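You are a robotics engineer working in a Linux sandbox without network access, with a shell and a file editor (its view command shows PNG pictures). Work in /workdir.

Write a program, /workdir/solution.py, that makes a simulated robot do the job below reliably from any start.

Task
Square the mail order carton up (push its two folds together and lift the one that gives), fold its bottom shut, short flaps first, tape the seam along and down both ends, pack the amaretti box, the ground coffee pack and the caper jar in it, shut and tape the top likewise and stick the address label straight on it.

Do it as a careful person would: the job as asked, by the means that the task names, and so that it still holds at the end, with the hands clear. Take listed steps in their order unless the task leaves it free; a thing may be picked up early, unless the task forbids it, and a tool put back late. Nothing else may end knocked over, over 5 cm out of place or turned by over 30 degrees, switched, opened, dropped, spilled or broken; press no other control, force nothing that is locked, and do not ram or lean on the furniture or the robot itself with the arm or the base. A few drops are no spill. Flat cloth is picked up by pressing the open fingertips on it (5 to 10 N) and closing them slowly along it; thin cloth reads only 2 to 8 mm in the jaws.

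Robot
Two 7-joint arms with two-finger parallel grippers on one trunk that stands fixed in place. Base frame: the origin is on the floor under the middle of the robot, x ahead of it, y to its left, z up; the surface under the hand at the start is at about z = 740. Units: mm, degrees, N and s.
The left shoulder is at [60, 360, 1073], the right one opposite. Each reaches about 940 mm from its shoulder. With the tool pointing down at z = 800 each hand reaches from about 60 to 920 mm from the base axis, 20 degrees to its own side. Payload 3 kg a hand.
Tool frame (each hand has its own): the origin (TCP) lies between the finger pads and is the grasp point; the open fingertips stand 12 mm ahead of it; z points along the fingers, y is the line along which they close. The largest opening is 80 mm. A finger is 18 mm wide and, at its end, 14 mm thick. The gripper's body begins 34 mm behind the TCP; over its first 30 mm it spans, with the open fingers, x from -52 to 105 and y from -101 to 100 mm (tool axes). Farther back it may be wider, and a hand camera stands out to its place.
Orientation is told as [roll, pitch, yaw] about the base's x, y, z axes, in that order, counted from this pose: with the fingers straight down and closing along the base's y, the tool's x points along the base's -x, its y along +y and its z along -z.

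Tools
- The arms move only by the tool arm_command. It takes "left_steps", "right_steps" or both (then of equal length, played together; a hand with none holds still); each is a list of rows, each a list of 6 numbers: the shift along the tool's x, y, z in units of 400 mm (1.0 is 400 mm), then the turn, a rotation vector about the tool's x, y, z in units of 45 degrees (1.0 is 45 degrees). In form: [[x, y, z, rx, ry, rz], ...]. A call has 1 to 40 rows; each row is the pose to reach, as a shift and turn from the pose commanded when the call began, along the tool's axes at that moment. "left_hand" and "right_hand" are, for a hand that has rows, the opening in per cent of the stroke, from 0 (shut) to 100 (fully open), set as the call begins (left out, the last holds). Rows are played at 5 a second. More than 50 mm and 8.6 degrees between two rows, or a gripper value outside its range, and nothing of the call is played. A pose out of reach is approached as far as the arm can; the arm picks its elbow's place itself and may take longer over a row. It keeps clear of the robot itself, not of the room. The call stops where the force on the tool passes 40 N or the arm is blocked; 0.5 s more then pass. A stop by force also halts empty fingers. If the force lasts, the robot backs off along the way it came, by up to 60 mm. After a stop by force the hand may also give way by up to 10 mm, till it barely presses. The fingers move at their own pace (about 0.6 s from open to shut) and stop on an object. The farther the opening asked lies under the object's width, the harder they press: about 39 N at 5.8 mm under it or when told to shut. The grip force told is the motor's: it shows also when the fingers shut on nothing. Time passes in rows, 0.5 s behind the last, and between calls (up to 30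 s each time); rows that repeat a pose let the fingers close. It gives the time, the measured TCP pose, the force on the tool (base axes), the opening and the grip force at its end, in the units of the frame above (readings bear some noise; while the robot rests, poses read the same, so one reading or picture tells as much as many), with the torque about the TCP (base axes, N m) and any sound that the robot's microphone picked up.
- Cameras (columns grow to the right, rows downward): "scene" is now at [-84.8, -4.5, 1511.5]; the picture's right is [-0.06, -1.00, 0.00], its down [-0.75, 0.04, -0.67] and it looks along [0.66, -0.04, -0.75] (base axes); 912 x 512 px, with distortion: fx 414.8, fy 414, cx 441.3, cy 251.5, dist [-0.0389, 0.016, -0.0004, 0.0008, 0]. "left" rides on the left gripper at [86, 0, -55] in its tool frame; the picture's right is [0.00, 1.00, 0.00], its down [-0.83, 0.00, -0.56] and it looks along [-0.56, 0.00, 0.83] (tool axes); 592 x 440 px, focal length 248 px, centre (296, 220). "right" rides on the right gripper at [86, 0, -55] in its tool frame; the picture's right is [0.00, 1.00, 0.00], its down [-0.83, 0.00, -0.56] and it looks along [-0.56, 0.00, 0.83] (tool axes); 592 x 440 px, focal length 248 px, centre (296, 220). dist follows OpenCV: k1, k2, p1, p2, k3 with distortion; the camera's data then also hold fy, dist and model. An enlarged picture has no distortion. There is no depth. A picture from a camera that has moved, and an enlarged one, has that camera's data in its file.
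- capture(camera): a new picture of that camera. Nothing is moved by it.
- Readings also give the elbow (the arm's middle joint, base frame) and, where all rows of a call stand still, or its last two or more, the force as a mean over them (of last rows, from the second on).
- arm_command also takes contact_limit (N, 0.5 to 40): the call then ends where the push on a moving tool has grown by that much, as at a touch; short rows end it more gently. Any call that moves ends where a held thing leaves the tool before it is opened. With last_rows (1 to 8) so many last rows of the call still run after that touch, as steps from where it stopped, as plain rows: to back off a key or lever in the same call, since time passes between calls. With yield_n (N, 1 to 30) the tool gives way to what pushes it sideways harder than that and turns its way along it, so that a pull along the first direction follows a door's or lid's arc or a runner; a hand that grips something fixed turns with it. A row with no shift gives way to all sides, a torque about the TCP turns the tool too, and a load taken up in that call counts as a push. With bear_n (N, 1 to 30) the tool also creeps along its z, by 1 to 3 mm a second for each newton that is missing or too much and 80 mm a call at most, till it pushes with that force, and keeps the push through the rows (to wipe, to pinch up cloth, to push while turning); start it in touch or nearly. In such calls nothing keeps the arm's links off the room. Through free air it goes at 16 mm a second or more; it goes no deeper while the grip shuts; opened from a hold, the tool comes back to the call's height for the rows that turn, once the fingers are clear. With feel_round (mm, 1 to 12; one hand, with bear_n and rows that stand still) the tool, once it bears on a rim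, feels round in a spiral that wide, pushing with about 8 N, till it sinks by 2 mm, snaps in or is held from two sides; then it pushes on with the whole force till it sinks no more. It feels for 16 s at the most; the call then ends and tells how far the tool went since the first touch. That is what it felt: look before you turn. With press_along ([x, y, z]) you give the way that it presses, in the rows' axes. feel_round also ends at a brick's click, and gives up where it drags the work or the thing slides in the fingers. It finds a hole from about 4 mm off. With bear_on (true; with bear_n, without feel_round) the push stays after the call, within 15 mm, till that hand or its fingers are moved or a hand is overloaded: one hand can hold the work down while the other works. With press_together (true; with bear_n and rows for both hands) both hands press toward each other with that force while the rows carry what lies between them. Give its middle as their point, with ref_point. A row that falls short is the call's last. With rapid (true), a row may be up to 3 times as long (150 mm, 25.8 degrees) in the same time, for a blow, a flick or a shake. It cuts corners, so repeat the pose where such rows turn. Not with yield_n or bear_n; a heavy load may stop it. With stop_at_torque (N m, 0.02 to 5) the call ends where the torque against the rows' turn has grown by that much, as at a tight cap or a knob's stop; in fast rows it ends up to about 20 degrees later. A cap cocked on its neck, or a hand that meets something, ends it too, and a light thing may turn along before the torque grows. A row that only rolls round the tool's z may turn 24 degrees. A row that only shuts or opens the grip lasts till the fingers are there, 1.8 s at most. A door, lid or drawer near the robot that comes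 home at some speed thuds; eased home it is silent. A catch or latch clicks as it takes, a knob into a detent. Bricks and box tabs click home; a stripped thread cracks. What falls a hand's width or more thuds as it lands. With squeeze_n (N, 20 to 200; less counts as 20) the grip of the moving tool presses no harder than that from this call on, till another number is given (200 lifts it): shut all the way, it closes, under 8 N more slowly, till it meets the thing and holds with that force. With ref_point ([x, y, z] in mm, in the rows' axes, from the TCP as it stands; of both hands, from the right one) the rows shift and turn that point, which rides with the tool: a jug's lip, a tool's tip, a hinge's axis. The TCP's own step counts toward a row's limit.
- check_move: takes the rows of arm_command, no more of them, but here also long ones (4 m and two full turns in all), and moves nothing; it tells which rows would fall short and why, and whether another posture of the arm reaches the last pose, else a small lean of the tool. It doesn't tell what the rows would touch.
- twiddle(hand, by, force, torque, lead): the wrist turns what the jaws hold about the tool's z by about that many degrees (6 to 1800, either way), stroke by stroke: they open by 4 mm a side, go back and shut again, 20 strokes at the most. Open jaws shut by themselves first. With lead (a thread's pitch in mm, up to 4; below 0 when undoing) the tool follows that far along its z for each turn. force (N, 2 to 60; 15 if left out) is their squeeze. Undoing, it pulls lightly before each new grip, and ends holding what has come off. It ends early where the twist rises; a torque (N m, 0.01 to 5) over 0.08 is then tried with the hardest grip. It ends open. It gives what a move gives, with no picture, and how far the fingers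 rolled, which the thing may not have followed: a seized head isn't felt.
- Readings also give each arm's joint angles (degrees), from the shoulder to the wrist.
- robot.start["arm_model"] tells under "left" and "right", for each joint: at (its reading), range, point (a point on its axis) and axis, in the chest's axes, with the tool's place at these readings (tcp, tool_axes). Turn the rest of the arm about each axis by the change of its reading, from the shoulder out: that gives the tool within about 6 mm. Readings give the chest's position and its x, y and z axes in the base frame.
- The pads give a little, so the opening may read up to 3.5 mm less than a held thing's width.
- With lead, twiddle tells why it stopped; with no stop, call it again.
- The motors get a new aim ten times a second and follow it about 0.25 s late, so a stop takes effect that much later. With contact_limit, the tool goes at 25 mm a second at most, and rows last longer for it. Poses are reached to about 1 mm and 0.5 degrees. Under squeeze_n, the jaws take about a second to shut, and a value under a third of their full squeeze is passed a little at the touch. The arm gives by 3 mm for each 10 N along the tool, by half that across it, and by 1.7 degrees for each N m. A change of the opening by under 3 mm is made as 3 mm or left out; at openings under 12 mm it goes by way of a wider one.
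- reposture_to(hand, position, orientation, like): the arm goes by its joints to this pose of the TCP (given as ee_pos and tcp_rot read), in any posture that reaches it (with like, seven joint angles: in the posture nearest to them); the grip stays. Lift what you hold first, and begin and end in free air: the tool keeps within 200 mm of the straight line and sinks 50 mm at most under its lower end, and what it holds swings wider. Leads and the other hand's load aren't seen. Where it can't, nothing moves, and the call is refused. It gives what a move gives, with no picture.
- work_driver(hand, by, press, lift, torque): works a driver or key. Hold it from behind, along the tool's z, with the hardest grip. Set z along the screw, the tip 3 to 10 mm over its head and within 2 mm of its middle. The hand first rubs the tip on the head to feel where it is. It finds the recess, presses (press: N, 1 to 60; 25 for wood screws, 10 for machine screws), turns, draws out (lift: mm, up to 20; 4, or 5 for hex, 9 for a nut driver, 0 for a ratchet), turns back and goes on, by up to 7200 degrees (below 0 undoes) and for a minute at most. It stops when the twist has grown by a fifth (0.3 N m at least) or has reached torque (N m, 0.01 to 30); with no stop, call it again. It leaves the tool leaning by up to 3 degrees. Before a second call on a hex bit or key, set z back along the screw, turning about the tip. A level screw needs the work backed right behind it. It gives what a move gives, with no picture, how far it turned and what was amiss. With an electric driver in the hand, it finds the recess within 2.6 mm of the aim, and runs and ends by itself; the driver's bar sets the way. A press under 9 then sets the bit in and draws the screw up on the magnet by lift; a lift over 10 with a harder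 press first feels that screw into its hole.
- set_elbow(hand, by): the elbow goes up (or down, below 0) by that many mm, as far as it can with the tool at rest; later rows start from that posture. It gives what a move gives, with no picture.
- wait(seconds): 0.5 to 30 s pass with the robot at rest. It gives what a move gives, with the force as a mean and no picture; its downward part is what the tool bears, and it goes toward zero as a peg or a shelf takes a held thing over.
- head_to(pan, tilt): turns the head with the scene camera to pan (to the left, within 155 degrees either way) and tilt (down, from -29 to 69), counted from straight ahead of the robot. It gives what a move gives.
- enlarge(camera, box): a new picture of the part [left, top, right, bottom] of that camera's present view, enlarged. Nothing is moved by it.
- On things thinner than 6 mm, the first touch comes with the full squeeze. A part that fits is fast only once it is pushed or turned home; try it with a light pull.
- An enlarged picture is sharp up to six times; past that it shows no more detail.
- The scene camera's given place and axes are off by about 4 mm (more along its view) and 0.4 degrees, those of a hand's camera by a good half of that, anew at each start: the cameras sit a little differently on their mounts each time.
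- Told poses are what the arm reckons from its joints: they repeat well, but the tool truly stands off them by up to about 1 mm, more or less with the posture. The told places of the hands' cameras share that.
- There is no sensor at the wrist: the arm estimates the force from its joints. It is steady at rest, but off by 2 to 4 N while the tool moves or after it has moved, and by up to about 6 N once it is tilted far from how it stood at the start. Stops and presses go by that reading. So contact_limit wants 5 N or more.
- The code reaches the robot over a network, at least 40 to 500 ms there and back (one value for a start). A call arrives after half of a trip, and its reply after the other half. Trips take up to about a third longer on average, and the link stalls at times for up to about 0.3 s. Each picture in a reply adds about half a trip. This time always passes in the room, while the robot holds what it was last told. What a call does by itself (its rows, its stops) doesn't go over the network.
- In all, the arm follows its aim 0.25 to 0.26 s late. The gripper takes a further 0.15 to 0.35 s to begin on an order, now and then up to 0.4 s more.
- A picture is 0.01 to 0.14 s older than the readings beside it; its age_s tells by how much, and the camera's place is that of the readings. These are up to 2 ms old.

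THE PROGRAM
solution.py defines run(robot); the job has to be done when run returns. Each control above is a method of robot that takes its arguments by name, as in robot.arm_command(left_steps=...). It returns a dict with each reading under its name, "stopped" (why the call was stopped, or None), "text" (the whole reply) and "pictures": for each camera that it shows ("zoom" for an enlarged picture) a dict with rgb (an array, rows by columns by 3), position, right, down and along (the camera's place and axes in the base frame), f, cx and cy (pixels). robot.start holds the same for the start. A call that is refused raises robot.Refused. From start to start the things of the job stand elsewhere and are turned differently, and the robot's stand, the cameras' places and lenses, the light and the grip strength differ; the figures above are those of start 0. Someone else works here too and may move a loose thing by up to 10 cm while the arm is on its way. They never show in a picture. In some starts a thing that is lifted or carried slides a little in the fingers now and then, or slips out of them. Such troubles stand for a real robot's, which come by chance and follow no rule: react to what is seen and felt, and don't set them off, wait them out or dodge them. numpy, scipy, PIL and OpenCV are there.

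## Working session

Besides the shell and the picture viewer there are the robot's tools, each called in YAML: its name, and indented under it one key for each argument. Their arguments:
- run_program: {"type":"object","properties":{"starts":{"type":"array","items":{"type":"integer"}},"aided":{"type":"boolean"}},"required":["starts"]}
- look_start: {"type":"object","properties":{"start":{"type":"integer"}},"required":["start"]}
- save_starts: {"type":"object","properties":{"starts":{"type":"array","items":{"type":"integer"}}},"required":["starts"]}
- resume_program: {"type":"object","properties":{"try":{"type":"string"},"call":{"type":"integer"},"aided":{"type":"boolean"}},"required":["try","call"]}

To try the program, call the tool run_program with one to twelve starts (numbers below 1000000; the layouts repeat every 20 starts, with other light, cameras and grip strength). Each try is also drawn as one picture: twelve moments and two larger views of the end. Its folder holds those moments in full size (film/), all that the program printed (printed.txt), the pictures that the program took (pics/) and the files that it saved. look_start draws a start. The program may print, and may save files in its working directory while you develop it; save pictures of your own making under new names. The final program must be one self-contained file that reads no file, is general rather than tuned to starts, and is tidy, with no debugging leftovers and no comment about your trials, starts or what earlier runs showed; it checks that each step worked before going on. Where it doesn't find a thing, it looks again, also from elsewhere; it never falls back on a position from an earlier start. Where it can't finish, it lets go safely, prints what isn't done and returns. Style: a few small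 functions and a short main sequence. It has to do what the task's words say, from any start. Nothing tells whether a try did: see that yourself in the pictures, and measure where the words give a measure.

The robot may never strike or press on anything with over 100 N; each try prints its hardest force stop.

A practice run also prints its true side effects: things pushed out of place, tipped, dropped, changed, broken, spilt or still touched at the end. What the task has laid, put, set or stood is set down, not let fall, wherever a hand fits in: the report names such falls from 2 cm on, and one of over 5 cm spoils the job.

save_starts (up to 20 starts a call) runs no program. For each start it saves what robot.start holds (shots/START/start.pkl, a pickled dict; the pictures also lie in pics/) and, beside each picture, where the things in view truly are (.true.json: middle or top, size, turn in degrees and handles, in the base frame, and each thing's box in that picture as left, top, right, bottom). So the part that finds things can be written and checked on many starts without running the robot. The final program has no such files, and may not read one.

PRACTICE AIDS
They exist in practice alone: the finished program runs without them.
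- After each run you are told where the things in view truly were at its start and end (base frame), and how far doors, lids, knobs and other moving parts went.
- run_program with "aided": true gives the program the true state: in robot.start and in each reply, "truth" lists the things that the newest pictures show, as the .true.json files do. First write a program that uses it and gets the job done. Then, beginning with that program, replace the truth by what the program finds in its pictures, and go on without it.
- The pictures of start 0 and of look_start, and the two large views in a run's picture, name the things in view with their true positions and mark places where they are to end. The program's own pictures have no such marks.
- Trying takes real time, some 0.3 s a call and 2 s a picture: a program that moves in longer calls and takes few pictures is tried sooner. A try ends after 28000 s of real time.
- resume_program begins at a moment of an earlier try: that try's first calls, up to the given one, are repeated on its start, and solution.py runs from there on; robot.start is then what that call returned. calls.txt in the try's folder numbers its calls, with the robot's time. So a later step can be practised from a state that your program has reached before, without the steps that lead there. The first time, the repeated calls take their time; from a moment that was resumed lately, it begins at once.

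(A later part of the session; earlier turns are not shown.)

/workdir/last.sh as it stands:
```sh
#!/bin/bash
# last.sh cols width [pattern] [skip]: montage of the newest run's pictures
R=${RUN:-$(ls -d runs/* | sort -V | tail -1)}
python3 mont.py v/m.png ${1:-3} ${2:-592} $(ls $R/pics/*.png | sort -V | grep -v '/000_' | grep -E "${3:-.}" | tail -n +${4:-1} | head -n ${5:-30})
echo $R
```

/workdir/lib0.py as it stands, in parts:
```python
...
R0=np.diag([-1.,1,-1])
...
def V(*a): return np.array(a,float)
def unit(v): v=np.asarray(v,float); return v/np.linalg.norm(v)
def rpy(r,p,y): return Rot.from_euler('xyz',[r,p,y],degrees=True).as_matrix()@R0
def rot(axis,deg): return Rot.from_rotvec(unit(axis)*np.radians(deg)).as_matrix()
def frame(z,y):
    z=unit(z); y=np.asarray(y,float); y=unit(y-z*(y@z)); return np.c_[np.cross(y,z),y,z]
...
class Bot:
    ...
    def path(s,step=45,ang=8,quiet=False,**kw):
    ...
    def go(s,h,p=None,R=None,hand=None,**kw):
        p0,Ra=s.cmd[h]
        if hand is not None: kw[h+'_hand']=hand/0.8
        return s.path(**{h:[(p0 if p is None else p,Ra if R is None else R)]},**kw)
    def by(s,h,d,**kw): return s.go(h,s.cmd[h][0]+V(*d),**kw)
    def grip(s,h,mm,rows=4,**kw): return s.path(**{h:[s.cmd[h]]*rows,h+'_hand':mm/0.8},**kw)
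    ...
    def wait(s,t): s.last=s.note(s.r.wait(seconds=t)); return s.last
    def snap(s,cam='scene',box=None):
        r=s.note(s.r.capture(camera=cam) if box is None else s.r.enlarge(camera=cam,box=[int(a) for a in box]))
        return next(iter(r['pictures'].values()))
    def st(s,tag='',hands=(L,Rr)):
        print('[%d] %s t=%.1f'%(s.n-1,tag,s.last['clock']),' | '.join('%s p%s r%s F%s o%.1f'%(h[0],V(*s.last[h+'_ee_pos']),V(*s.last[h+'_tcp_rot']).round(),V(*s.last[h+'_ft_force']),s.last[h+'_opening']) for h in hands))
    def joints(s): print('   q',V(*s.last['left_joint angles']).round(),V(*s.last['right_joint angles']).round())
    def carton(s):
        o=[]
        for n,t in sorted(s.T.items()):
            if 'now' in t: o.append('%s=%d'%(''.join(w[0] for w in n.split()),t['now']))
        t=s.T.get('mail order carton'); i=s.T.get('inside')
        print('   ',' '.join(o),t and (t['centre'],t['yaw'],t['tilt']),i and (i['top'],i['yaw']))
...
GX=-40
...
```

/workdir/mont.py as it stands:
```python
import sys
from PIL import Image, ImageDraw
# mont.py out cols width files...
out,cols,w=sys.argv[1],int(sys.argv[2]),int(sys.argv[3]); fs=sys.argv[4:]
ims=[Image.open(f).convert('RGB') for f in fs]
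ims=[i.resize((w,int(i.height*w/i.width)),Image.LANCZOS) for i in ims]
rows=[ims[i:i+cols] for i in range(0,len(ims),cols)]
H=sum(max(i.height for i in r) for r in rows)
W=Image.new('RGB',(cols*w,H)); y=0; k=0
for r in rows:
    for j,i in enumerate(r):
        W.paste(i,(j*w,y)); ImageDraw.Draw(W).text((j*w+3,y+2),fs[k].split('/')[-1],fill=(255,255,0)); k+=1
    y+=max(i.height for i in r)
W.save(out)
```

View /workdir/v/m.png

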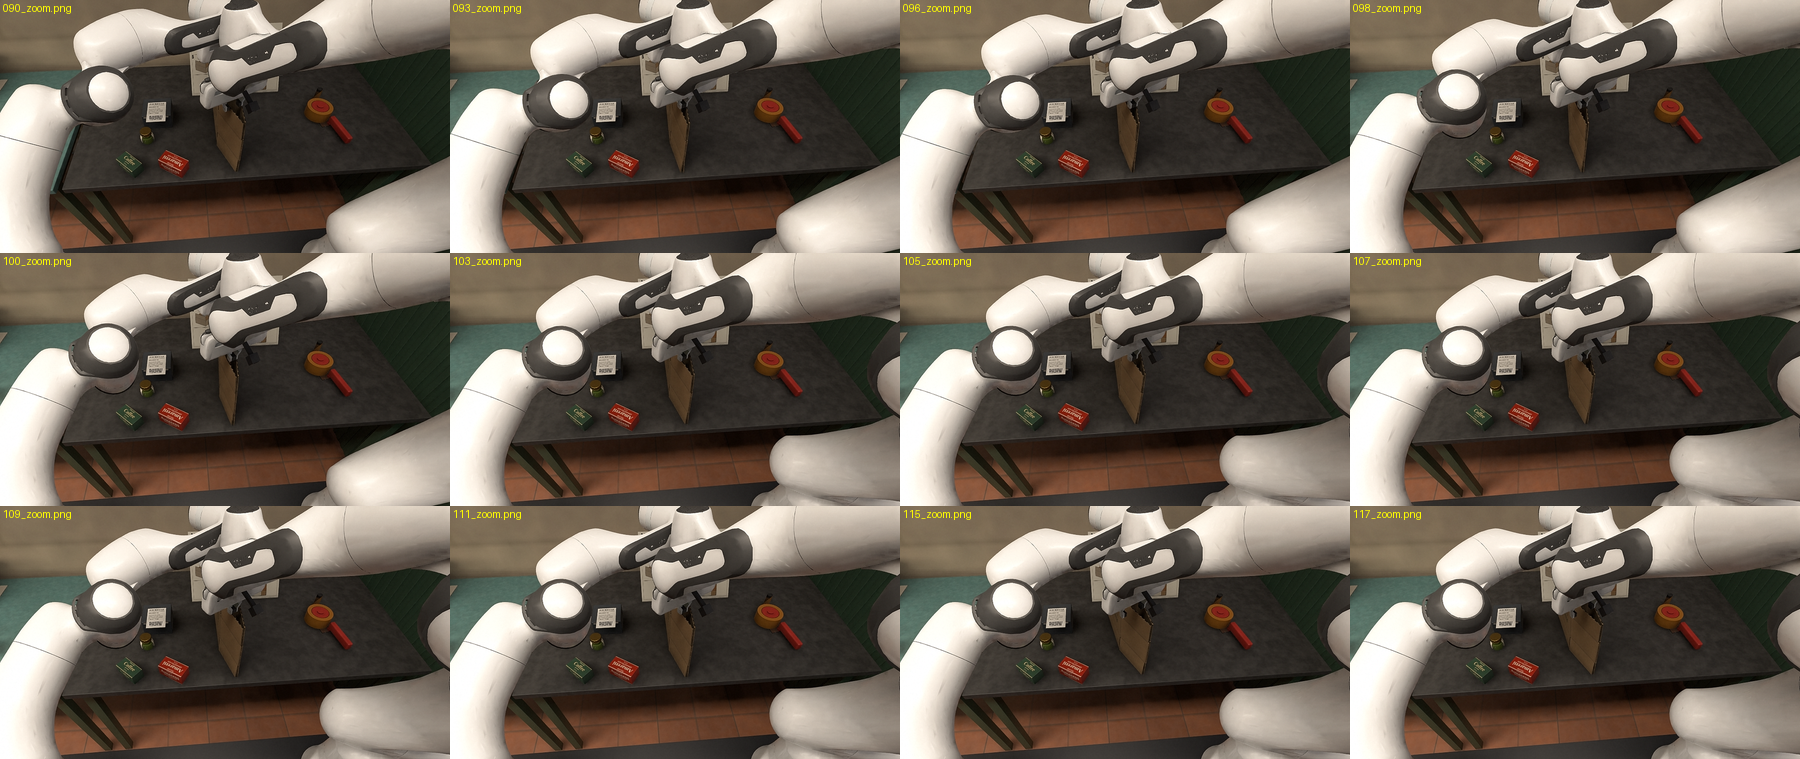

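```bash
cd /workdir
sed -n 55,60p runs/014_start9/calls.txt; cat lib0.py - > solution.py <<'E'
def yawR(a): return rpy(0,0,a)
def run(robot):
    b=Bot(robot)
    def look(tag=''): b.st(tag); b.snap('scene',(250,40,680,400)); b.carton()
    b.go(L,(650,-235,1005),step=15); b.go(L,(650,-235,988),step=5); b.grip(L,30); b.by(L,(0,0,60),step=15); b.go(L,(500,200,1100)); look()
    t=b.T['left bottom flap']; th0=t0=b.T['left wall']['now']
    pl=V(*t['centre']); pr=V(*b.T['right bottom flap']['centre']); print(pl,pr)
    d=unit(pl-pr); a0=np.degrees(np.arctan2(d[1],d[0]))-90
    u=V(np.sin(np.radians(th0)),-np.cos(np.radians(th0)),0); u=rot(Z,a0)@u; n=np.cross(Z,u)
    pl[2]=pr[2]=983; c=(pl+pr)/2
    R=yawR(th0-90+a0)
    b.path(left=[(pl+(0,0,70)+5*n,R)],right=[(pr+(0,0,70)-5*n,R)],left_hand=30,right_hand=30); b.st()
    b.path(left=[(pl+5*n,R)],right=[(pr-5*n,R)],step=8); look(); b.joints()
    if b.last['stopped']: return
    b.path(left=[(pl,R)]*6,right=[(pr,R)]*6,left_hand=0,right_hand=0)
    c=c+(0,0,12)
    def poses(t,c):
        a=a0*0-(t-th0)*20/140; d=rot(Z,a)@Y; R=yawR(t-90+a)
        return (c+110*d,R),(c-110*d,R)
    now=[th0]
    def th(t):
        P=[poses(k,c) for k in np.linspace(now[0],t,int(abs(t-now[0])/5)+2)[1:]]; now[0]=t
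        b.path(left=[p[0] for p in P],right=[p[1] for p in P],ang=6,step=10)
        return b.last['stopped']
    th(th0); look()
    for t in (60,90,120,150,165,130,100,90):
        if th(t): break
        look(str(t)); print(V(*b.last['left_ft_torque'])*100,V(*b.last['right_ft_torque'])*100)
    c=c-(0,0,10); th(now[0])
    b.path(left=[b.cmd[L]]*6,right=[b.cmd[Rr]]*6,left_hand=40,right_hand=40); look('open')
    b.path(left=[(b.cmd[L][0]+(0,0,70),b.cmd[L][1]),((500,300,1100),R0)],right=[(b.cmd[Rr][0]+(0,0,70),b.cmd[Rr][1]),((450,-500,1100),R0)],step=30); look('end')
E
```

```text
55 74.4 s arm_command
56 74.5 s enlarge
57 77.6 s arm_command
58 77.7 s enlarge
59 82.0 s arm_command
60 82.1 s enlarge
```

resume_program:
  try: "014_start9"
  call: 57
  aided: true

```text
start 9: the program ran to its end; ended at 120 s after 33 calls; force stops 0; side effects: none; picture: runs/016_start9/film.png
truly, at the start (base frame, mm): mail order carton middle [560.0, -135.0, 742.0], turned -90.0 degrees; amaretti box middle [468.0, 77.0, 765.0], turned 88.0 degrees; mail order carton inside top [510.0, -135.0, 818.0], turned -90.0 degrees; ground coffee pack middle [444.0, 243.0, 762.0], turned -133.0 degrees; caper jar middle [576.0, 191.0, 770.0], turned 104.0 degrees; address label middle [665.0, 150.0, 815.0], turned -90.0 degrees; label feeder middle [691.0, 150.0, 777.0], turned -90.0 degrees; mail order carton back bottom flap middle [466.0, -285.0, 751.0], turned to 0.0 degrees (shut 90.0, open 0.0); mail order carton back wall middle [560.0, -285.0, 751.0], turned to 178.0 degrees (shut 90.0, open 0.0); mail order carton front bottom flap middle [466.0, -135.0, 742.0], turned to 0.0 degrees (shut 90.0, open 0.0); mail order carton left bottom flap middle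 [470.0, -100.0, 748.0], turned to 0.0 degrees (shut 90.0, open 0.0); mail order carton left wall middle [560.0, -100.0, 748.0], turned to 2.0 degrees (shut 90.0, open 0.0); mail order carton back top flap middle [654.0, -285.0, 751.0], turned to 0.0 degrees (shut 90.0, open 0.0); mail order carton front top flap middle [654.0, -135.0, 742.0], turned to 0.0 degrees (shut 90.0, open 0.0); mail order carton left top flap middle [650.0, -100.0, 748.0], turned to 0.0 degrees (shut 90.0, open 0.0)
truly, at the end (base frame, mm): mail order carton middle [501.0, -145.0, 871.0], turned -99.0 degrees; amaretti box middle [467.0, 81.0, 765.0], turned 89.0 degrees; ground coffee pack middle [444.0, 243.0, 762.0], turned -133.0 degrees; caper jar middle [576.0, 191.0, 770.0], turned 104.0 degrees; address label middle [665.0, 150.0, 815.0], turned -90.0 degrees; mail order carton right bottom flap middle [559.0, -268.0, 961.0], turned to 0.2 degrees (shut 90.0, open 0.0); mail order carton right wall middle [559.0, -268.0, 871.0], turned to 89.4 degrees (shut 90.0, open 0.0); mail order carton front bottom flap middle [501.0, -145.0, 965.0], turned to -0.5 degrees (shut 90.0, open 0.0); mail order carton left bottom flap middle [594.0, -48.0, 961.0], turned to 1.4 degrees (shut 90.0, open 0.0); red tape gun middle [634.0, -566.0, 769.0], turned 10.0 degrees; label feeder middle [691.0, 150.0, 777.0], turned -90.0 degrees; mail order carton right top flap middle [559.0, -268.0, 782.0], turned to 1.0 degrees (shut 90.0, open 0.0); mail order carton back bottom flap middle [653.0, -171.0, 965.0], turned to -1.1 degrees (shut 90.0, open 0.0); mail order carton left wall middle [595.0, -47.0, 871.0], turned to 89.4 degrees (shut 90.0, open 0.0); mail order carton back wall middle [652.0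, -171.0, 871.0], turned to 90.6 degrees (shut 90.0, open 0.0)
truly, parts that move: mail order carton back bottom flap turns from 90 (shut) to 0 (open) degrees: 0 at the start, -14.4 to 0 on the way, -1.1 at the end; mail order carton back wall turns from 90 (shut) to 0 (open) degrees: 178 at the start, 45 to 178 on the way, 90.6 at the end; mail order carton front bottom flap turns from 90 (shut) to 0 (open) degrees: 0 at the start, -0.5 to 0.2 on the way, -0.5 at the end; mail order carton left bottom flap turns from 90 (shut) to 0 (open) degrees: 0 at the start, 0 to 3.8 on the way, 1.4 at the end; mail order carton left wall turns from 90 (shut) to 0 (open) degrees: 2 at the start, 2 to 135 on the way, 89.4 at the end; mail order carton back top flap turns from 90 (shut) to 0 (open) degrees: 0 at the start, -0.8 to 0.2 on the way, 0.2 at the end; mail order carton front top flap turns from 90 (shut) to 0 (open) degrees: 0 at the start, 0 to 2.3 on the way, 1 at the end; mail order carton left top flap turns from 90 (shut) to 0 (open) degrees: 0 at the start, -1.3 to 0 on the way, -1.3 at the end
l p[604.3 -51.1 994.7] r[ 0.  0. 16.] F[-1.5  3.5 -0.4] o3.3 | r p[ 552.6 -265.1  996.2] r[-0. -0. 16.] F[-0.2 -2.6  0.9] o3.3
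    bbf=-1 btf=0 bw=60 fbf=0 ftf=1 lbf=1 ltf=-1 lw=120 rbf=0 rtf=1 rw=120 ([504.0, -179.0, 883.0], -104.0, 90) ([578.0, -197.0, 933.0], -104.0)
[ -3. -22.  15.] [-15. -15. -31.]
[19] 150 t=104.4 l p[609.6 -54.1 994.5] r[ 0. -0. 41.] F[-5.5  3.6  0.8] o6.6 | r p[ 546.1 -263.7  995.9] r[-1.  0. 41.] F[ 6.1 -3.3  1.2] o6.6
    bbf=-1 btf=0 bw=45 fbf=0 ftf=1 lbf=2 ltf=-1 lw=135 rbf=1 rtf=1 rw=135 ([510.0, -195.0, 883.0], -107.0, 89) ([583.0, -217.0, 933.0], -107.0)
[ 33. -13. -58.] [-31.   3. -83.]
[21] 165 t=106.0 l p[612.9 -55.4 994.7] r[ 0. -1. 53.] F[-7.2  6.7  1.2] o11.4 | r p[ 543.1 -263.7  996.6] r[-1.  0. 53.] F[ 7.3 -6.4  0.3] o11.4
    bbf=-1 btf=0 bw=45 fbf=0 ftf=1 lbf=3 ltf=-1 lw=135 rbf=2 rtf=1 rw=135 ([510.0, -195.0, 883.0], -108.0, 89) ([582.0, -217.0, 934.0], -108.0)
[ 37. -25. -66.] [ -44.    5. -119.]
[23] 130 t=108.4 l p[606.3 -51.7 995.1] r[ 0.  0. 25.] F[-0.9  2.2 -0.3] o3.3 | r p[ 549.6 -264.8  995.9] r[-0. -0. 25.] F[ 0.4 -1.9  1.8] o3.3
    bbf=-1 btf=0 bw=50 fbf=0 ftf=1 lbf=1 ltf=-1 lw=129 rbf=0 rtf=1 rw=129 ([507.0, -190.0, 884.0], -105.0, 90) ([581.0, -210.0, 933.0], -105.0)
[ 22. -10.   7.] [-12. -16. -20.]
[25] 100 t=110.7 l p[599.3 -49.5 994.6] r[ 0.  0. -1.] F[ 0.7  2.  -0.5] o3.3 | r p[ 557.6 -266.3  995.1] r[-0. -0. -1.] F[-1.7 -2.2  1.6] o3.3
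    bbf=-1 btf=0 bw=79 fbf=0 ftf=1 lbf=1 ltf=-1 lw=100 rbf=0 rtf=1 rw=100 ([501.0, -156.0, 883.0], -101.0, 90) ([576.0, -171.0, 932.0], -101.0)
[55. -7.  9.] [-38. -10. -25.]
[27] 90 t=112.1 l p[596.  -49.6 994.3] r[  1.   0. -10.] F[-0.1  3.5 -1. ] o3.3 | r p[ 560.7 -267.1  996.1] r[ -0.  -0. -10.] F[-3.  -3.3  0. ] o3.3
    bbf=-1 btf=0 bw=90 fbf=0 ftf=1 lbf=1 ltf=-1 lw=89 rbf=0 rtf=1 rw=89 ([501.0, -146.0, 883.0], -99.0, 90) ([577.0, -158.0, 933.0], -99.0)
[ 15. -17.  13.] [-35. -12. -26.]
[30] open t=115.3 l p[595.9 -49.9 985.1] r[  0.   0. -10.] F[-0.8  0.6  0.8] o32.4 | r p[ 560.7 -266.   985.9] r[  0.  -0. -10.] F[-3.3  0.7  1.1] o32.4
    bbf=-1 btf=0 bw=90 fbf=0 ftf=1 lbf=1 ltf=-1 lw=89 rbf=0 rtf=1 rw=89 ([501.0, -145.0, 871.0], -99.0, 90) ([577.0, -157.0, 921.0], -99.0)
[32] end t=119.3 l p[ 500.5  300.3 1100.5] r[-0. -0. -0.] F[-0.6  0.3  1.7] o32.4 | r p[ 450.5 -500.1 1099.7] r[ 0. -0.  0.] F[ 1.3  1.5 -0.3] o32.4
    bbf=-1 btf=0 bw=90 fbf=0 ftf=1 lbf=1 ltf=-1 lw=89 rbf=0 rtf=1 rw=89 ([501.0, -145.0, 871.0], -99.0, 90) ([577.0, -157.0, 921.0], -99.0)
```

```bash
cd /workdir && ./last.sh 4 450 . 2; cat runs/016*/printed.txt | cut -c1-200 | head -24
```

```text
runs/016_start9
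  resync left [ 650. -235. 1005.] [ 605.7 -216.5 1006.7] 0.4
  resync left [ 650. -235.  988.] [ 606.3 -215.8 1006.7] 0.1
  resync left [ 606.3 -215.8 1066.7] [ 604.9 -215.1 1016.4] 0.2
[5]  t=85.8 l p[ 500.7  200.6 1100.5] r[  0.  -0. -90.] F[-1.1 -0.4  0.8] o30.3 | r p[ 449.9 -560.5 1099.6] r[0. 0. 0.] F[-1.2  1.3  0.6] o63.9
    bbf=-1 btf=0 bw=155 fbf=0 ftf=1 lbf=0 ltf=-1 lw=24 rbf=0 rtf=1 rw=24 ([542.0, -91.0, 871.0], -87.0, 90) ([619.0, -87.0, 921.0], -87.0)
[574. -47. 961.] [ 582. -269.  961.]
[7]  t=89.1 l p[ 578.8  -45.2 1053.3] r[  0.   0. -64.] F[-1.3  0.9  0.5] o24.3 | r p[ 577.8 -272.2 1054. ] r[  0.   0. -64.] F[ 0.3 -0.3  0. ] o24.0
[8]  t=92.3 l p[579.  -45.2 983.3] r[  0.   0. -64.] F[-0.6  0.9  1.6] o24.3 | r p[ 578.  -271.4  983.5] r[  0.   0. -64.] F[-0.6 -0.1  1.3] o24.0
    bbf=-1 btf=0 bw=155 fbf=0 ftf=1 lbf=0 ltf=-1 lw=24 rbf=0 rtf=1 rw=24 ([542.0, -91.0, 871.0], -87.0, 90) ([619.0, -87.0, 921.0], -87.0)
   q [ 13.  27.  28.  98. -14.  59. -17.] [ -1.   3.  11. 129.  -0.  48.  74.]
[11]  t=95.3 l p[578.3 -47.1 994.7] r[  0.   0. -66.] F[-0.1  3.  -1. ] o3.3 | r p[ 579.1 -268.5  995.5] r[ -0.   0. -66.] F[-1.1 -1.3  0.8] o3.3
    bbf=-1 btf=0 bw=156 fbf=0 ftf=1 lbf=0 ltf=-1 lw=23 rbf=0 rtf=1 rw=23 ([545.0, -89.0, 883.0], -89.0, 90) ([622.0, -88.0, 933.0], -89.0)
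[13] 60 t=97.8 l p[588.4 -47.8 994.7] r[  0.  -0. -35.] F[-2.3  2.5  0.1] o3.3 | r p[ 568.2 -268.7  995.4] r[  0.  -0. -35.] F[-0.5 -1.1  1.4] o3.3
    bbf=-1 btf=0 bw=120 fbf=0 ftf=1 lbf=0 ltf=-1 lw=59 rbf=0 rtf=1 rw=59 ([515.0, -115.0, 883.0], -95.0, 90) ([591.0, -121.0, 933.0], -95.0)
[ 17. -43.  23.] [-28.   0. -19.]
[15] 90 t=100.0 l p[596.1 -49.1 994.1] r[  0.  -0. -10.] F[-1.6  4.2 -0.4] o3.3 | r p[ 561.1 -267.4  996.1] r[ -0.  -0. -10.] F[-1.2 -1.   0.5] o3.3
    bbf=-1 btf=0 bw=90 fbf=0 ftf=1 lbf=1 ltf=-1 lw=89 rbf=0 rtf=1 rw=89 ([502.0, -146.0, 883.0], -99.0, 90) ([578.0, -158.0, 933.0], -99.0)
[ 11. -33.  14.] [-31. -14. -27.]
[17] 120 t=102.2 l p[604.3 -51.1 994.7] r[ 0.  0. 16.] F[-1.5  3.5 -0.4] o3.3 | r p[ 552.6 -265.1  996.2] r[-0. -0. 16.] F[-0.2 -2.6  0.9] o3.3
    bbf=-1 btf=0 bw=60 fbf=0 ftf=1 lbf=1 ltf=-1 lw=120 rbf=0 rtf=1 rw=120 ([504.0, -179.0, 883.0], -104.0, 90) ([578.0, -197.0, 933.0], -104.0)
[ -3. -22.  15.] [-15. -15. -31.]
[19] 150 t=104.4 l p[609.6 -54.1 994.5] r[ 0. -0. 41.] F[-5.5  3.6  0.8] o6.6 | r p[ 546.1 -263.7  995.9] r[-1.  0. 41.] F[ 6.1 -3.3  1.2] o6.6
    bbf=-1 btf=0 bw=45 fbf=0 ftf=1 lbf=2 ltf=-1 lw=135 rbf=1 rtf=1 rw=135 ([510.0, -195.0, 883.0], -107.0, 89) ([583.0, -217.0, 933.0], -107.0)
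[ 33. -13. -58.] [-31.   3. -83.]
```

View /workdir/v/m.png

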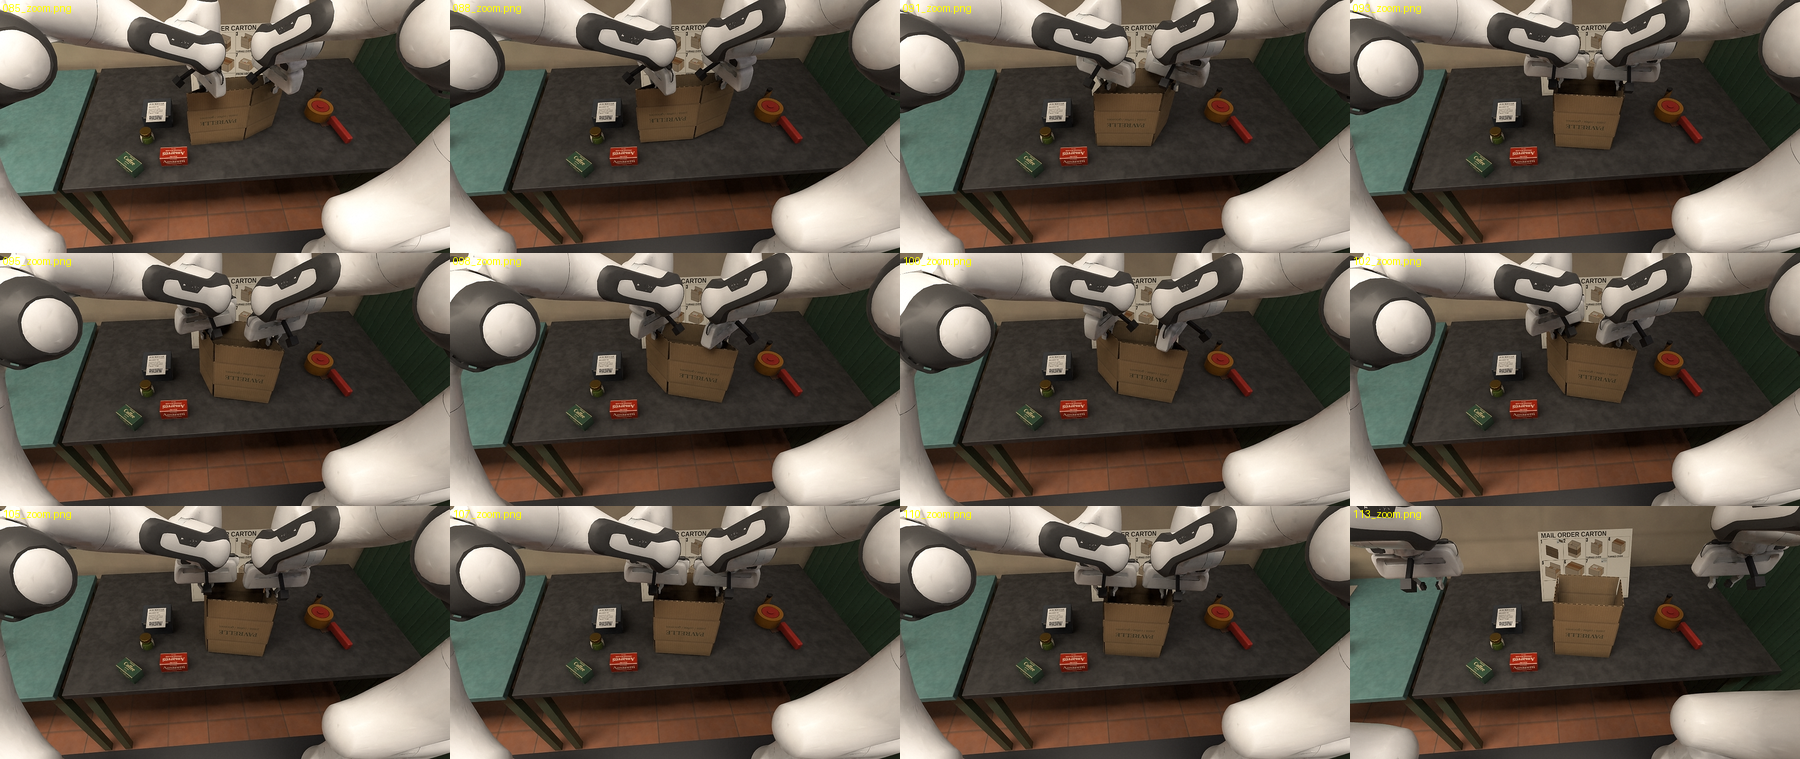

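```bash
cd /workdir
tail -2 runs/016_start9/calls.txt; cat lib0.py - > solution.py <<'E'
def run(robot):
    b=Bot(robot)
    def look(tag=''): b.st(tag); b.snap('scene',(300,100,660,400)); b.carton()
    c=V(576.5,-158,0); el=unit(V(35,220,0))
    def P(l,z,sg,be=8):
        o=sg*el; zt=-np.cos(np.radians(be))*Z-np.sin(np.radians(be))*o; R=frame(zt,el)
        return c+o*l+Z*z-12*zt+54*sg*R[:,1],R
    def mv(*pts,**kw): return b.path(left=[P(l,z,1) for l,z in pts],right=[P(l,z,-1) for l,z in pts],**kw)
    mv((130,1040),left_hand=100,right_hand=100); mv((130,965),step=20); look()
    mv((78,962),step=6); look('in')
    for z in (925,905,890):
        mv((79,z),step=5); look('down %d'%z)
        if b.last['stopped']: break
        mv((79,975),step=15); look('up')
    mv((79,1050),(250,1100),step=30); look('end')
E
```

```text
89 119.3 s arm_command
90 119.4 s enlarge
```

resume_program:
  try: "016_start9"
  call: 90
  aided: true

```text
start 9: the program ran to its end; ended at 144 s after 19 calls; force stops 0; side effects: none; picture: runs/017_start9/film.png
truly, at the start (base frame, mm): mail order carton middle [560.0, -135.0, 742.0], turned -90.0 degrees; amaretti box middle [468.0, 77.0, 765.0], turned 88.0 degrees; mail order carton inside top [510.0, -135.0, 818.0], turned -90.0 degrees; ground coffee pack middle [444.0, 243.0, 762.0], turned -133.0 degrees; caper jar middle [576.0, 191.0, 770.0], turned 104.0 degrees; address label middle [665.0, 150.0, 815.0], turned -90.0 degrees; label feeder middle [691.0, 150.0, 777.0], turned -90.0 degrees; mail order carton back bottom flap middle [466.0, -285.0, 751.0], turned to 0.0 degrees (shut 90.0, open 0.0); mail order carton back wall middle [560.0, -285.0, 751.0], turned to 178.0 degrees (shut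 90.0, open 0.0); mail order carton front bottom flap middle [466.0, -135.0, 742.0], turned to 0.0 degrees (shut 90.0, open 0.0); mail order carton left bottom flap middle [470.0, -100.0, 748.0], turned to 0.0 degrees (shut 90.0, open 0.0); mail order carton left wall middle [560.0, -100.0, 748.0], turned to 2.0 degrees (shut 90.0, open 0.0); mail order carton back top flap middle [654.0, -285.0, 751.0], turned to 0.0 degrees (shut 90.0, open 0.0); mail order carton front top flap middle [654.0, -135.0, 742.0], turned to 0.0 degrees (shut 90.0, open 0.0); mail order carton left top flap middle [650.0, -100.0, 748.0], turned to 0.0 degrees (shut 90.0, open 0.0)
truly, at the end (base frame, mm): mail order carton middle [503.0, -126.0, 871.0], turned -98.0 degrees; amaretti box middle [467.0, 81.0, 765.0], turned 89.0 degrees; mail order carton inside top [579.0, -137.0, 921.0], turned -98.0 degrees; ground coffee pack middle [444.0, 243.0, 762.0], turned -133.0 degrees; caper jar middle [576.0, 191.0, 770.0], turned 104.0 degrees; address label middle [665.0, 150.0, 815.0], turned -90.0 degrees; mail order carton left bottom flap middle [589.0, -65.0, 926.0], turned to 85.4 degrees (shut 90.0, open 0.0); mail order carton left wall middle [595.0, -28.0, 871.0], turned to 88.7 degrees (shut 90.0, open 0.0); mail order carton right bottom flap middle [569.0, -213.0, 932.0], turned to 76.7 degrees (shut 90.0, open 0.0); mail order carton right wall middle [563.0, -249.0, 871.0], turned to 88.7 degrees (shut 90.0, open 0.0); mail order carton front bottom flap middle [503.0, -126.0, 965.0], turned to -0.6 degrees (shut 90.0, open 0.0); mail order carton back bottom flap middle [656.0, -151.0, 965.0], turned to -1.2 degrees (shut 90.0, open 0.0); label feeder middle [691.0,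 150.0, 777.0], turned -90.0 degrees; mail order carton left top flap middle [595.0, -27.0, 782.0], turned to -1.3 degrees (shut 90.0, open 0.0); red tape gun middle [634.0, -566.0, 769.0], turned 10.0 degrees; mail order carton back wall middle [655.0, -151.0, 871.0], turned to 91.3 degrees (shut 90.0, open 0.0)
truly, parts that move: mail order carton back bottom flap turns from 90 (shut) to 0 (open) degrees: 0 at the start, -1.9 to 0 on the way, -1.2 at the end; mail order carton back wall turns from 90 (shut) to 0 (open) degrees: 178 at the start, 45 to 178 on the way, 91.3 at the end; mail order carton front bottom flap turns from 90 (shut) to 0 (open) degrees: 0 at the start, -0.6 to 0.2 on the way, -0.6 at the end; mail order carton left bottom flap turns from 90 (shut) to 0 (open) degrees: 0 at the start, 0 to 160.7 on the way, 85.4 at the end; mail order carton left wall turns from 90 (shut) to 0 (open) degrees: 2 at the start, 2 to 135 on the way, 88.7 at the end; mail order carton back top flap turns from 90 (shut) to 0 (open) degrees: 0 at the start, -0.8 to 0.8 on the way, 0.8 at the end; mail order carton front top flap turns from 90 (shut) to 0 (open) degrees: 0 at the start, 0 to 0.7 on the way, 0.5 at the end; mail order carton left top flap turns from 90 (shut) to 0 (open) degrees: 0 at the start, -1.4 to 0 on the way, -1.3 at the end
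[ 547.7 -341.3  968.9] r[ 8.  0. -9.] F[-0.9 -0.1  1.9] o79.8
    bbf=-1 bw=90 fbf=0 lbf=1 ltf=-1 lw=89 rbf=0 rtf=1 rw=89 ([501.0, -146.0, 871.0], -99.0, 90) ([576.0, -158.0, 921.0], -99.0)
[4] in t=125.6 l p[599.5 -22.5 963.4] r[-8.  0. -9.] F[ 0.   6.4 -0.1] o78.9 | r p[ 555.7 -291.6  966.6] r[ 8.  0. -9.] F[-3.5 -4.6  0.3] o78.9
    bbf=-1 bw=90 fbf=0 ftf=0 lbf=35 ltf=-1 lw=89 rbf=46 rtf=1 rw=89 ([500.0, -152.0, 872.0], -99.0, 90) ([576.0, -164.0, 922.0], -99.0)
[6] down 925 t=128.0 l p[598.6 -27.9 934.1] r[-9. -0. -9.] F[ 0.6 -4.5 11.8] o80.1 | r p[ 556.1 -288.2  933.1] r[ 9. -0. -9.] F[0.6 3.1 7.6] o80.1
    bbf=-1 btf=0 bw=90 fbf=0 ftf=0 lbf=77 ltf=-1 lw=89 rbf=85 rtf=1 rw=89 ([500.0, -153.0, 871.0], -99.0, 90) ([576.0, -165.0, 921.0], -99.0)
[8] up t=129.6 l p[598.7 -24.6 977.8] r[-8.  0. -9.] F[-0.4 -0.1 -0.2] o80.1 | r p[ 556.  -290.7  978.6] r[ 8.  0. -9.] F[-0.8  0.7  1. ] o79.8
    bbf=-1 btf=0 bw=90 fbf=0 ftf=0 lbf=37 ltf=-1 lw=89 rbf=42 rtf=1 rw=89 ([500.0, -152.0, 871.0], -99.0, 90) ([576.0, -163.0, 921.0], -99.0)
[10] down 905 t=133.2 l p[598.9 -26.7 912.7] r[-9. -0. -9.] F[-0.2 -2.5 10.1] o80.1 | r p[ 556.1 -290.   910.8] r[ 8. -0. -9.] F[-2.4  1.7  6.9] o80.1
    bbf=-1 btf=0 bw=90 fbf=0 ftf=0 lbf=143 ltf=-1 lw=89 rbf=129 rtf=1 rw=89 ([501.0, -152.0, 871.0], -99.0, 90) ([576.0, -163.0, 921.0], -99.0)
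[12] up t=135.0 l p[598.8 -24.2 977.5] r[-8.  0. -9.] F[ 0.4  0.8 -0.3] o80.1 | r p[ 555.2 -290.6  979.4] r[ 8.  0. -9.] F[ 0.   0.7 -0.5] o79.8
    bbf=-1 btf=0 bw=91 fbf=0 ftf=0 lbf=74 ltf=-1 lw=89 rbf=67 rtf=1 rw=89 ([500.0, -150.0, 871.0], -99.0, 90) ([576.0, -161.0, 921.0], -99.0)
[14] down 890 t=139.2 l p[598.6 -25.5 894.6] r[-8.  0. -9.] F[-2.1 -1.9  4.2] o80.1 | r p[ 556.2 -290.3  895.6] r[ 8.  0. -9.] F[-2.   2.7  5.2] o80.1
    bbf=-1 btf=0 bw=91 fbf=0 ftf=0 lbf=160 ltf=-1 lw=88 rbf=146 rtf=1 rw=88 ([500.0, -151.0, 871.0], -98.0, 90) ([576.0, -162.0, 921.0], -98.0)
[16] up t=141.2 l p[599.3 -24.7 977.9] r[-8.  0. -9.] F[-0.2  0.8  0.4] o80.1 | r p[ 555.1 -290.7  978.4] r[ 8.  0. -9.] F[-1.5  1.7 -0.1] o79.8
    bbf=-1 btf=0 bw=91 fbf=0 ftf=0 lbf=85 ltf=-1 lw=88 rbf=76 rtf=1 rw=88 ([503.0, -126.0, 871.0], -98.0, 90) ([576.0, -162.0, 921.0], -98.0)
[18] end t=143.8 l p[ 625.2  143.8 1103.3] r[-8.  0. -9.] F[-0.7  1.2  1.5] o80.1 | r p[ 528.9 -459.2 1104.4] r[ 8.  0. -9.] F[ 0.7 -0.4  0.7] o79.8
    bbf=-1 btf=0 bw=91 fbf=0 ftf=0 lbf=85 ltf=-1 lw=88 rbf=76 rtf=1 rw=88 ([503.0, -126.0, 871.0], -98.0, 90) ([576.0, -162.0, 921.0], -98.0)
```

```bash
cd /workdir && ./last.sh 3 560 . 2
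```

```text
runs/017_start9
```

View /workdir/v/m.png

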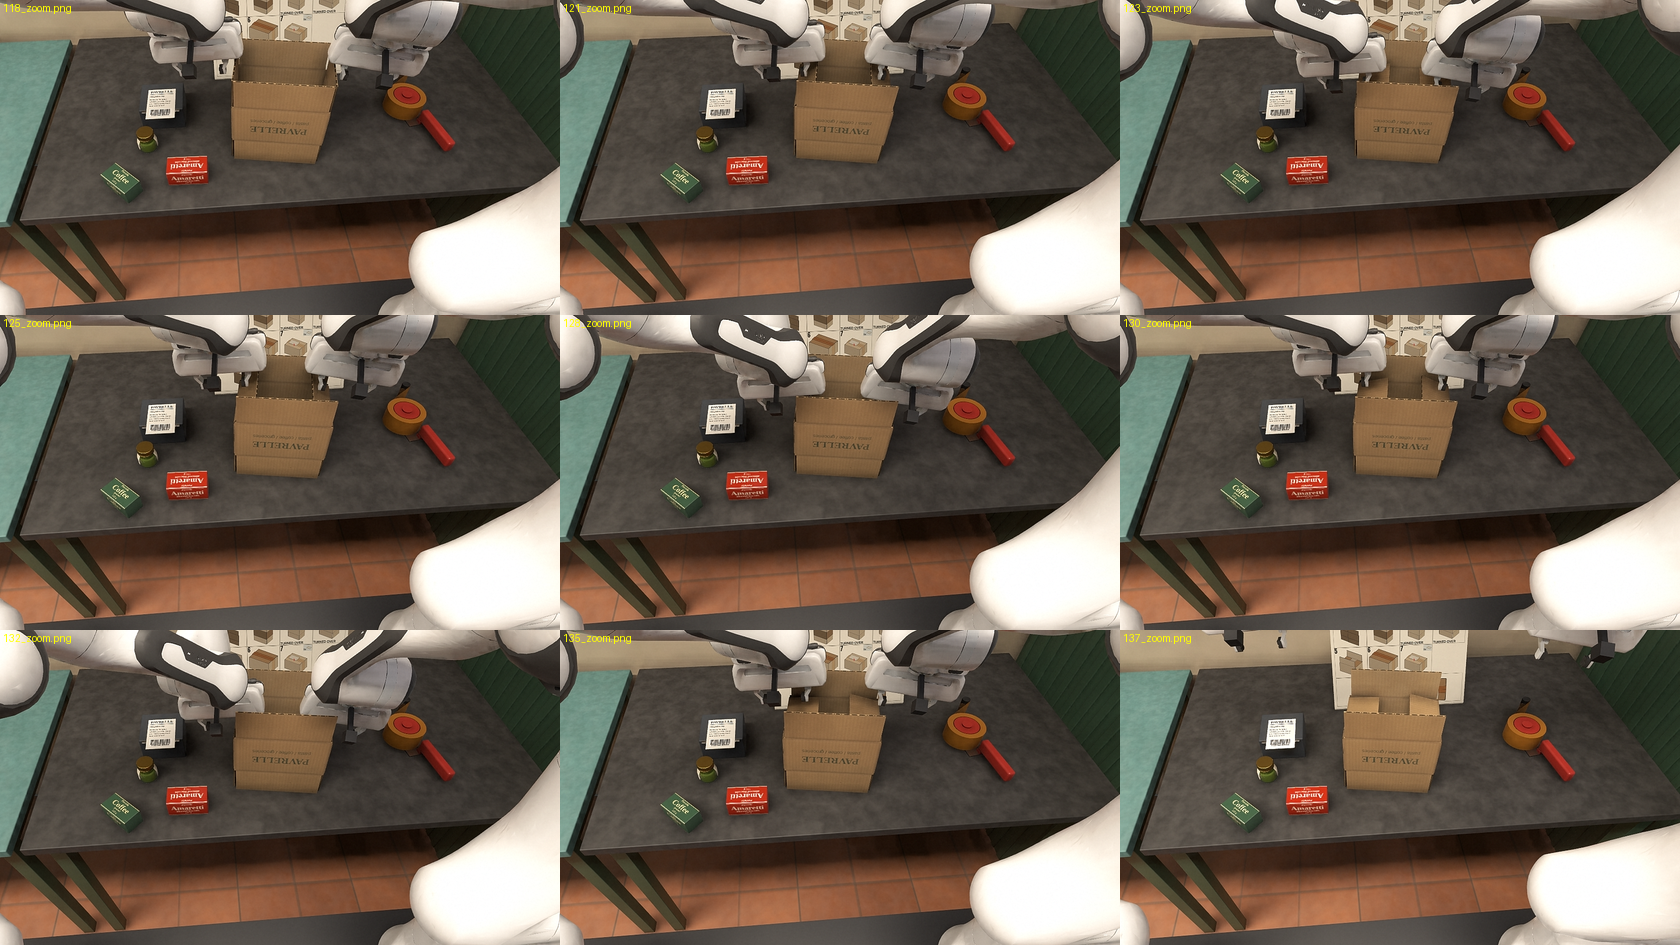

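```bash
cd /workdir
sed -n '/^def run/,$p' runs/009_start0/solution.py; sed -n '/^def run/,$p' runs/008_start0/solution.py; tail -1 runs/017_start9/calls.txt
```

```text
def run(robot):
    b=Bot(robot)
    def look(p):
        b.st('',[Rr]); print('   T',b.last['right_ft_torque']); u,v=proj(c,p); b.snap(L,(u-110,v-80,u+110,v+80)); g=b.T['red tape gun']; print('   ',g['centre'],g['handles']); b.carton()
    c=b.snap(L)
    b.go(Rr,*gunpose((620,-200,762),30),step=3); b.wait(.5); look((600,-200,770))
    b.go(Rr,*gunpose((570,-200,762),30),step=5); b.wait(.5); look((600,-200,770))
    b.go(Rr,*gunpose((520,-200,762),30),step=5); b.wait(.5); look((560,-200,770))
    b.go(Rr,*gunpose((520,-200,762),0),step=5,ang=3); b.wait(.5); look((560,-200,770))
    for a in (-20,-35):
        b.path(right=[gunpose((520,-200,764),t) for t in np.linspace(a+15,a,6)]); b.wait(.5); look((560,-200,770))
    b.go(Rr,*gunpose((520,-200,790),-35),step=3); b.wait(.5); look((560,-200,770))
    b.path(right=[gunpose((520,-200,790),t) for t in np.linspace(-35,-60,8)]); b.wait(.5); look((560,-200,770))
    b.go(Rr,*gunpose((500,-200,850),-60),step=5); b.wait(.5); look((560,-200,790))
def run(robot):
    b=Bot(robot)
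    g=b.T['red tape gun']; R=rpy(0,0,g['yaw']); gx=-R[:,0]; gy=R[:,1]
    p=V(*g['centre'])+GX*gx-16*gy
    b.path(left=[((520,300,1000),R0)],right=[(p+150*Z,R)],right_hand=65)
    b.go(Rr,p+30*Z); b.go(Rr,p,step=10); b.st()
    b.grip(Rr,0,5); b.st(); print(b.last['right_finger_force'])
    b.by(Rr,(0,0,60),step=10); b.wait(1); b.st(); print(b.last['right_ft_torque'])
    b.snap(Rr); b.snap('scene',(570,120,770,280)); print(b.T['red tape gun'])
    b.go(Rr,(600,-450,1050),rpy(0,0,0))
    b.go(Rr,*gunpose((620,-200,880),30),ang=6); b.wait(1); b.st(); b.joints(); print(b.last['right_ft_torque'])
    p,R=lookat((560,60,930),(580,-200,800),(0,0,1))
    b.go(L,p+100*Z,R); b.go(L,p,R); b.st(); b.joints()
    b.snap(L); print(b.T['red tape gun'])
    b.go(Rr,*gunpose((620,-200,785),30)); b.wait(.5); b.st()
    b.go(Rr,*gunpose((620,-200,755),30),step=3,contact_limit=6); b.st(); b.snap(L); print(b.T['red tape gun'])
109 143.9 s enlarge
```

View /workdir/runs/013_start9/pics/006_right.png

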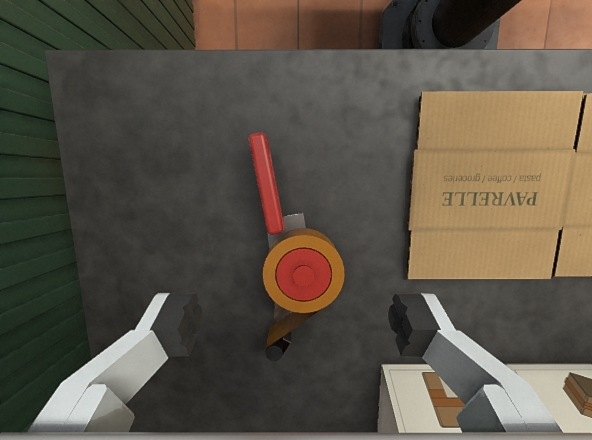

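```bash
cd /workdir && cat lib0.py - > solution.py <<'E'
def yawR(a): return rpy(0,0,a)
def run(robot):
    b=Bot(robot)
    def look(tag=''): b.st(tag); b.snap('scene',(300,100,660,400)); b.carton()
    b.go(Rr,(450,-560,1100),R0)
    p=V(661.6,-111.4,985)
    b.go(L,p+60*Z,yawR(-98),hand=30); b.go(L,p,step=10); b.grip(L,0,6); b.by(L,(0,0,20),step=5)
    b.go(L,(590,-53,1005),R0,step=10,ang=5); look(); b.go(L,(590,-53,987),step=4); b.grip(L,30); b.by(L,(0,0,60),step=15); look()
    c=V(*b.T['inside']['top']); c[2]=0; print(c)
    def P(s,z,sg,be=30):
        o=sg*Y; zt=-np.cos(np.radians(be))*Z-np.sin(np.radians(be))*o; R=frame(zt,sg*X)
        return c+o*s+Z*z-12*zt,R
    def mv(*pts,**kw): return b.path(left=[P(l,z,1) for l,z in pts],right=[P(l,z,-1) for l,z in pts],**kw)
    mv((130,1050),left_hand=100,right_hand=100); mv((100,985),step=20); look(); b.joints()
    def arc(ph,r=48):
        ph=np.radians(ph); n=3+9*abs(np.cos(np.radians(30)+ph)); return (76-r*np.sin(ph)+n*np.cos(ph),927.5+r*np.cos(ph)+n*np.sin(ph))
    mv(*[arc(a) for a in range(0,61,10)],step=6); look('60')
    mv(*[arc(a,45) for a in range(65,86,5)],step=6); look('85')
    mv(*[arc(a,45) for a in range(80,29,-10)],step=8); mv((130,1050)); look('free')
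    g=b.T['red tape gun']; R=rpy(0,0,g['yaw']); gx=-R[:,0]; gy=R[:,1]
    p=V(*g['centre'])+GX*gx-16*gy
    b.go(Rr,p+250*Z,R,hand=52); b.go(Rr,p+30*Z); b.go(Rr,p,step=10); b.grip(Rr,0,5); b.by(Rr,(0,0,60),step=10); b.by(Rr,(0,0,200))
    c=V(*b.T['inside']['top']); c[2]=0; print(c)
    b.go(L,c+(-50,0,1020),R0,hand=56); b.go(L,c+(-50,0,960),step=6); look('hold')
    b.go(L,c+(-50,0,946),step=3); look('hold'); b.go(L,c+(-50,0,941),step=2); b.wait(1); look('hold')
E
```

```text
(no output)
```

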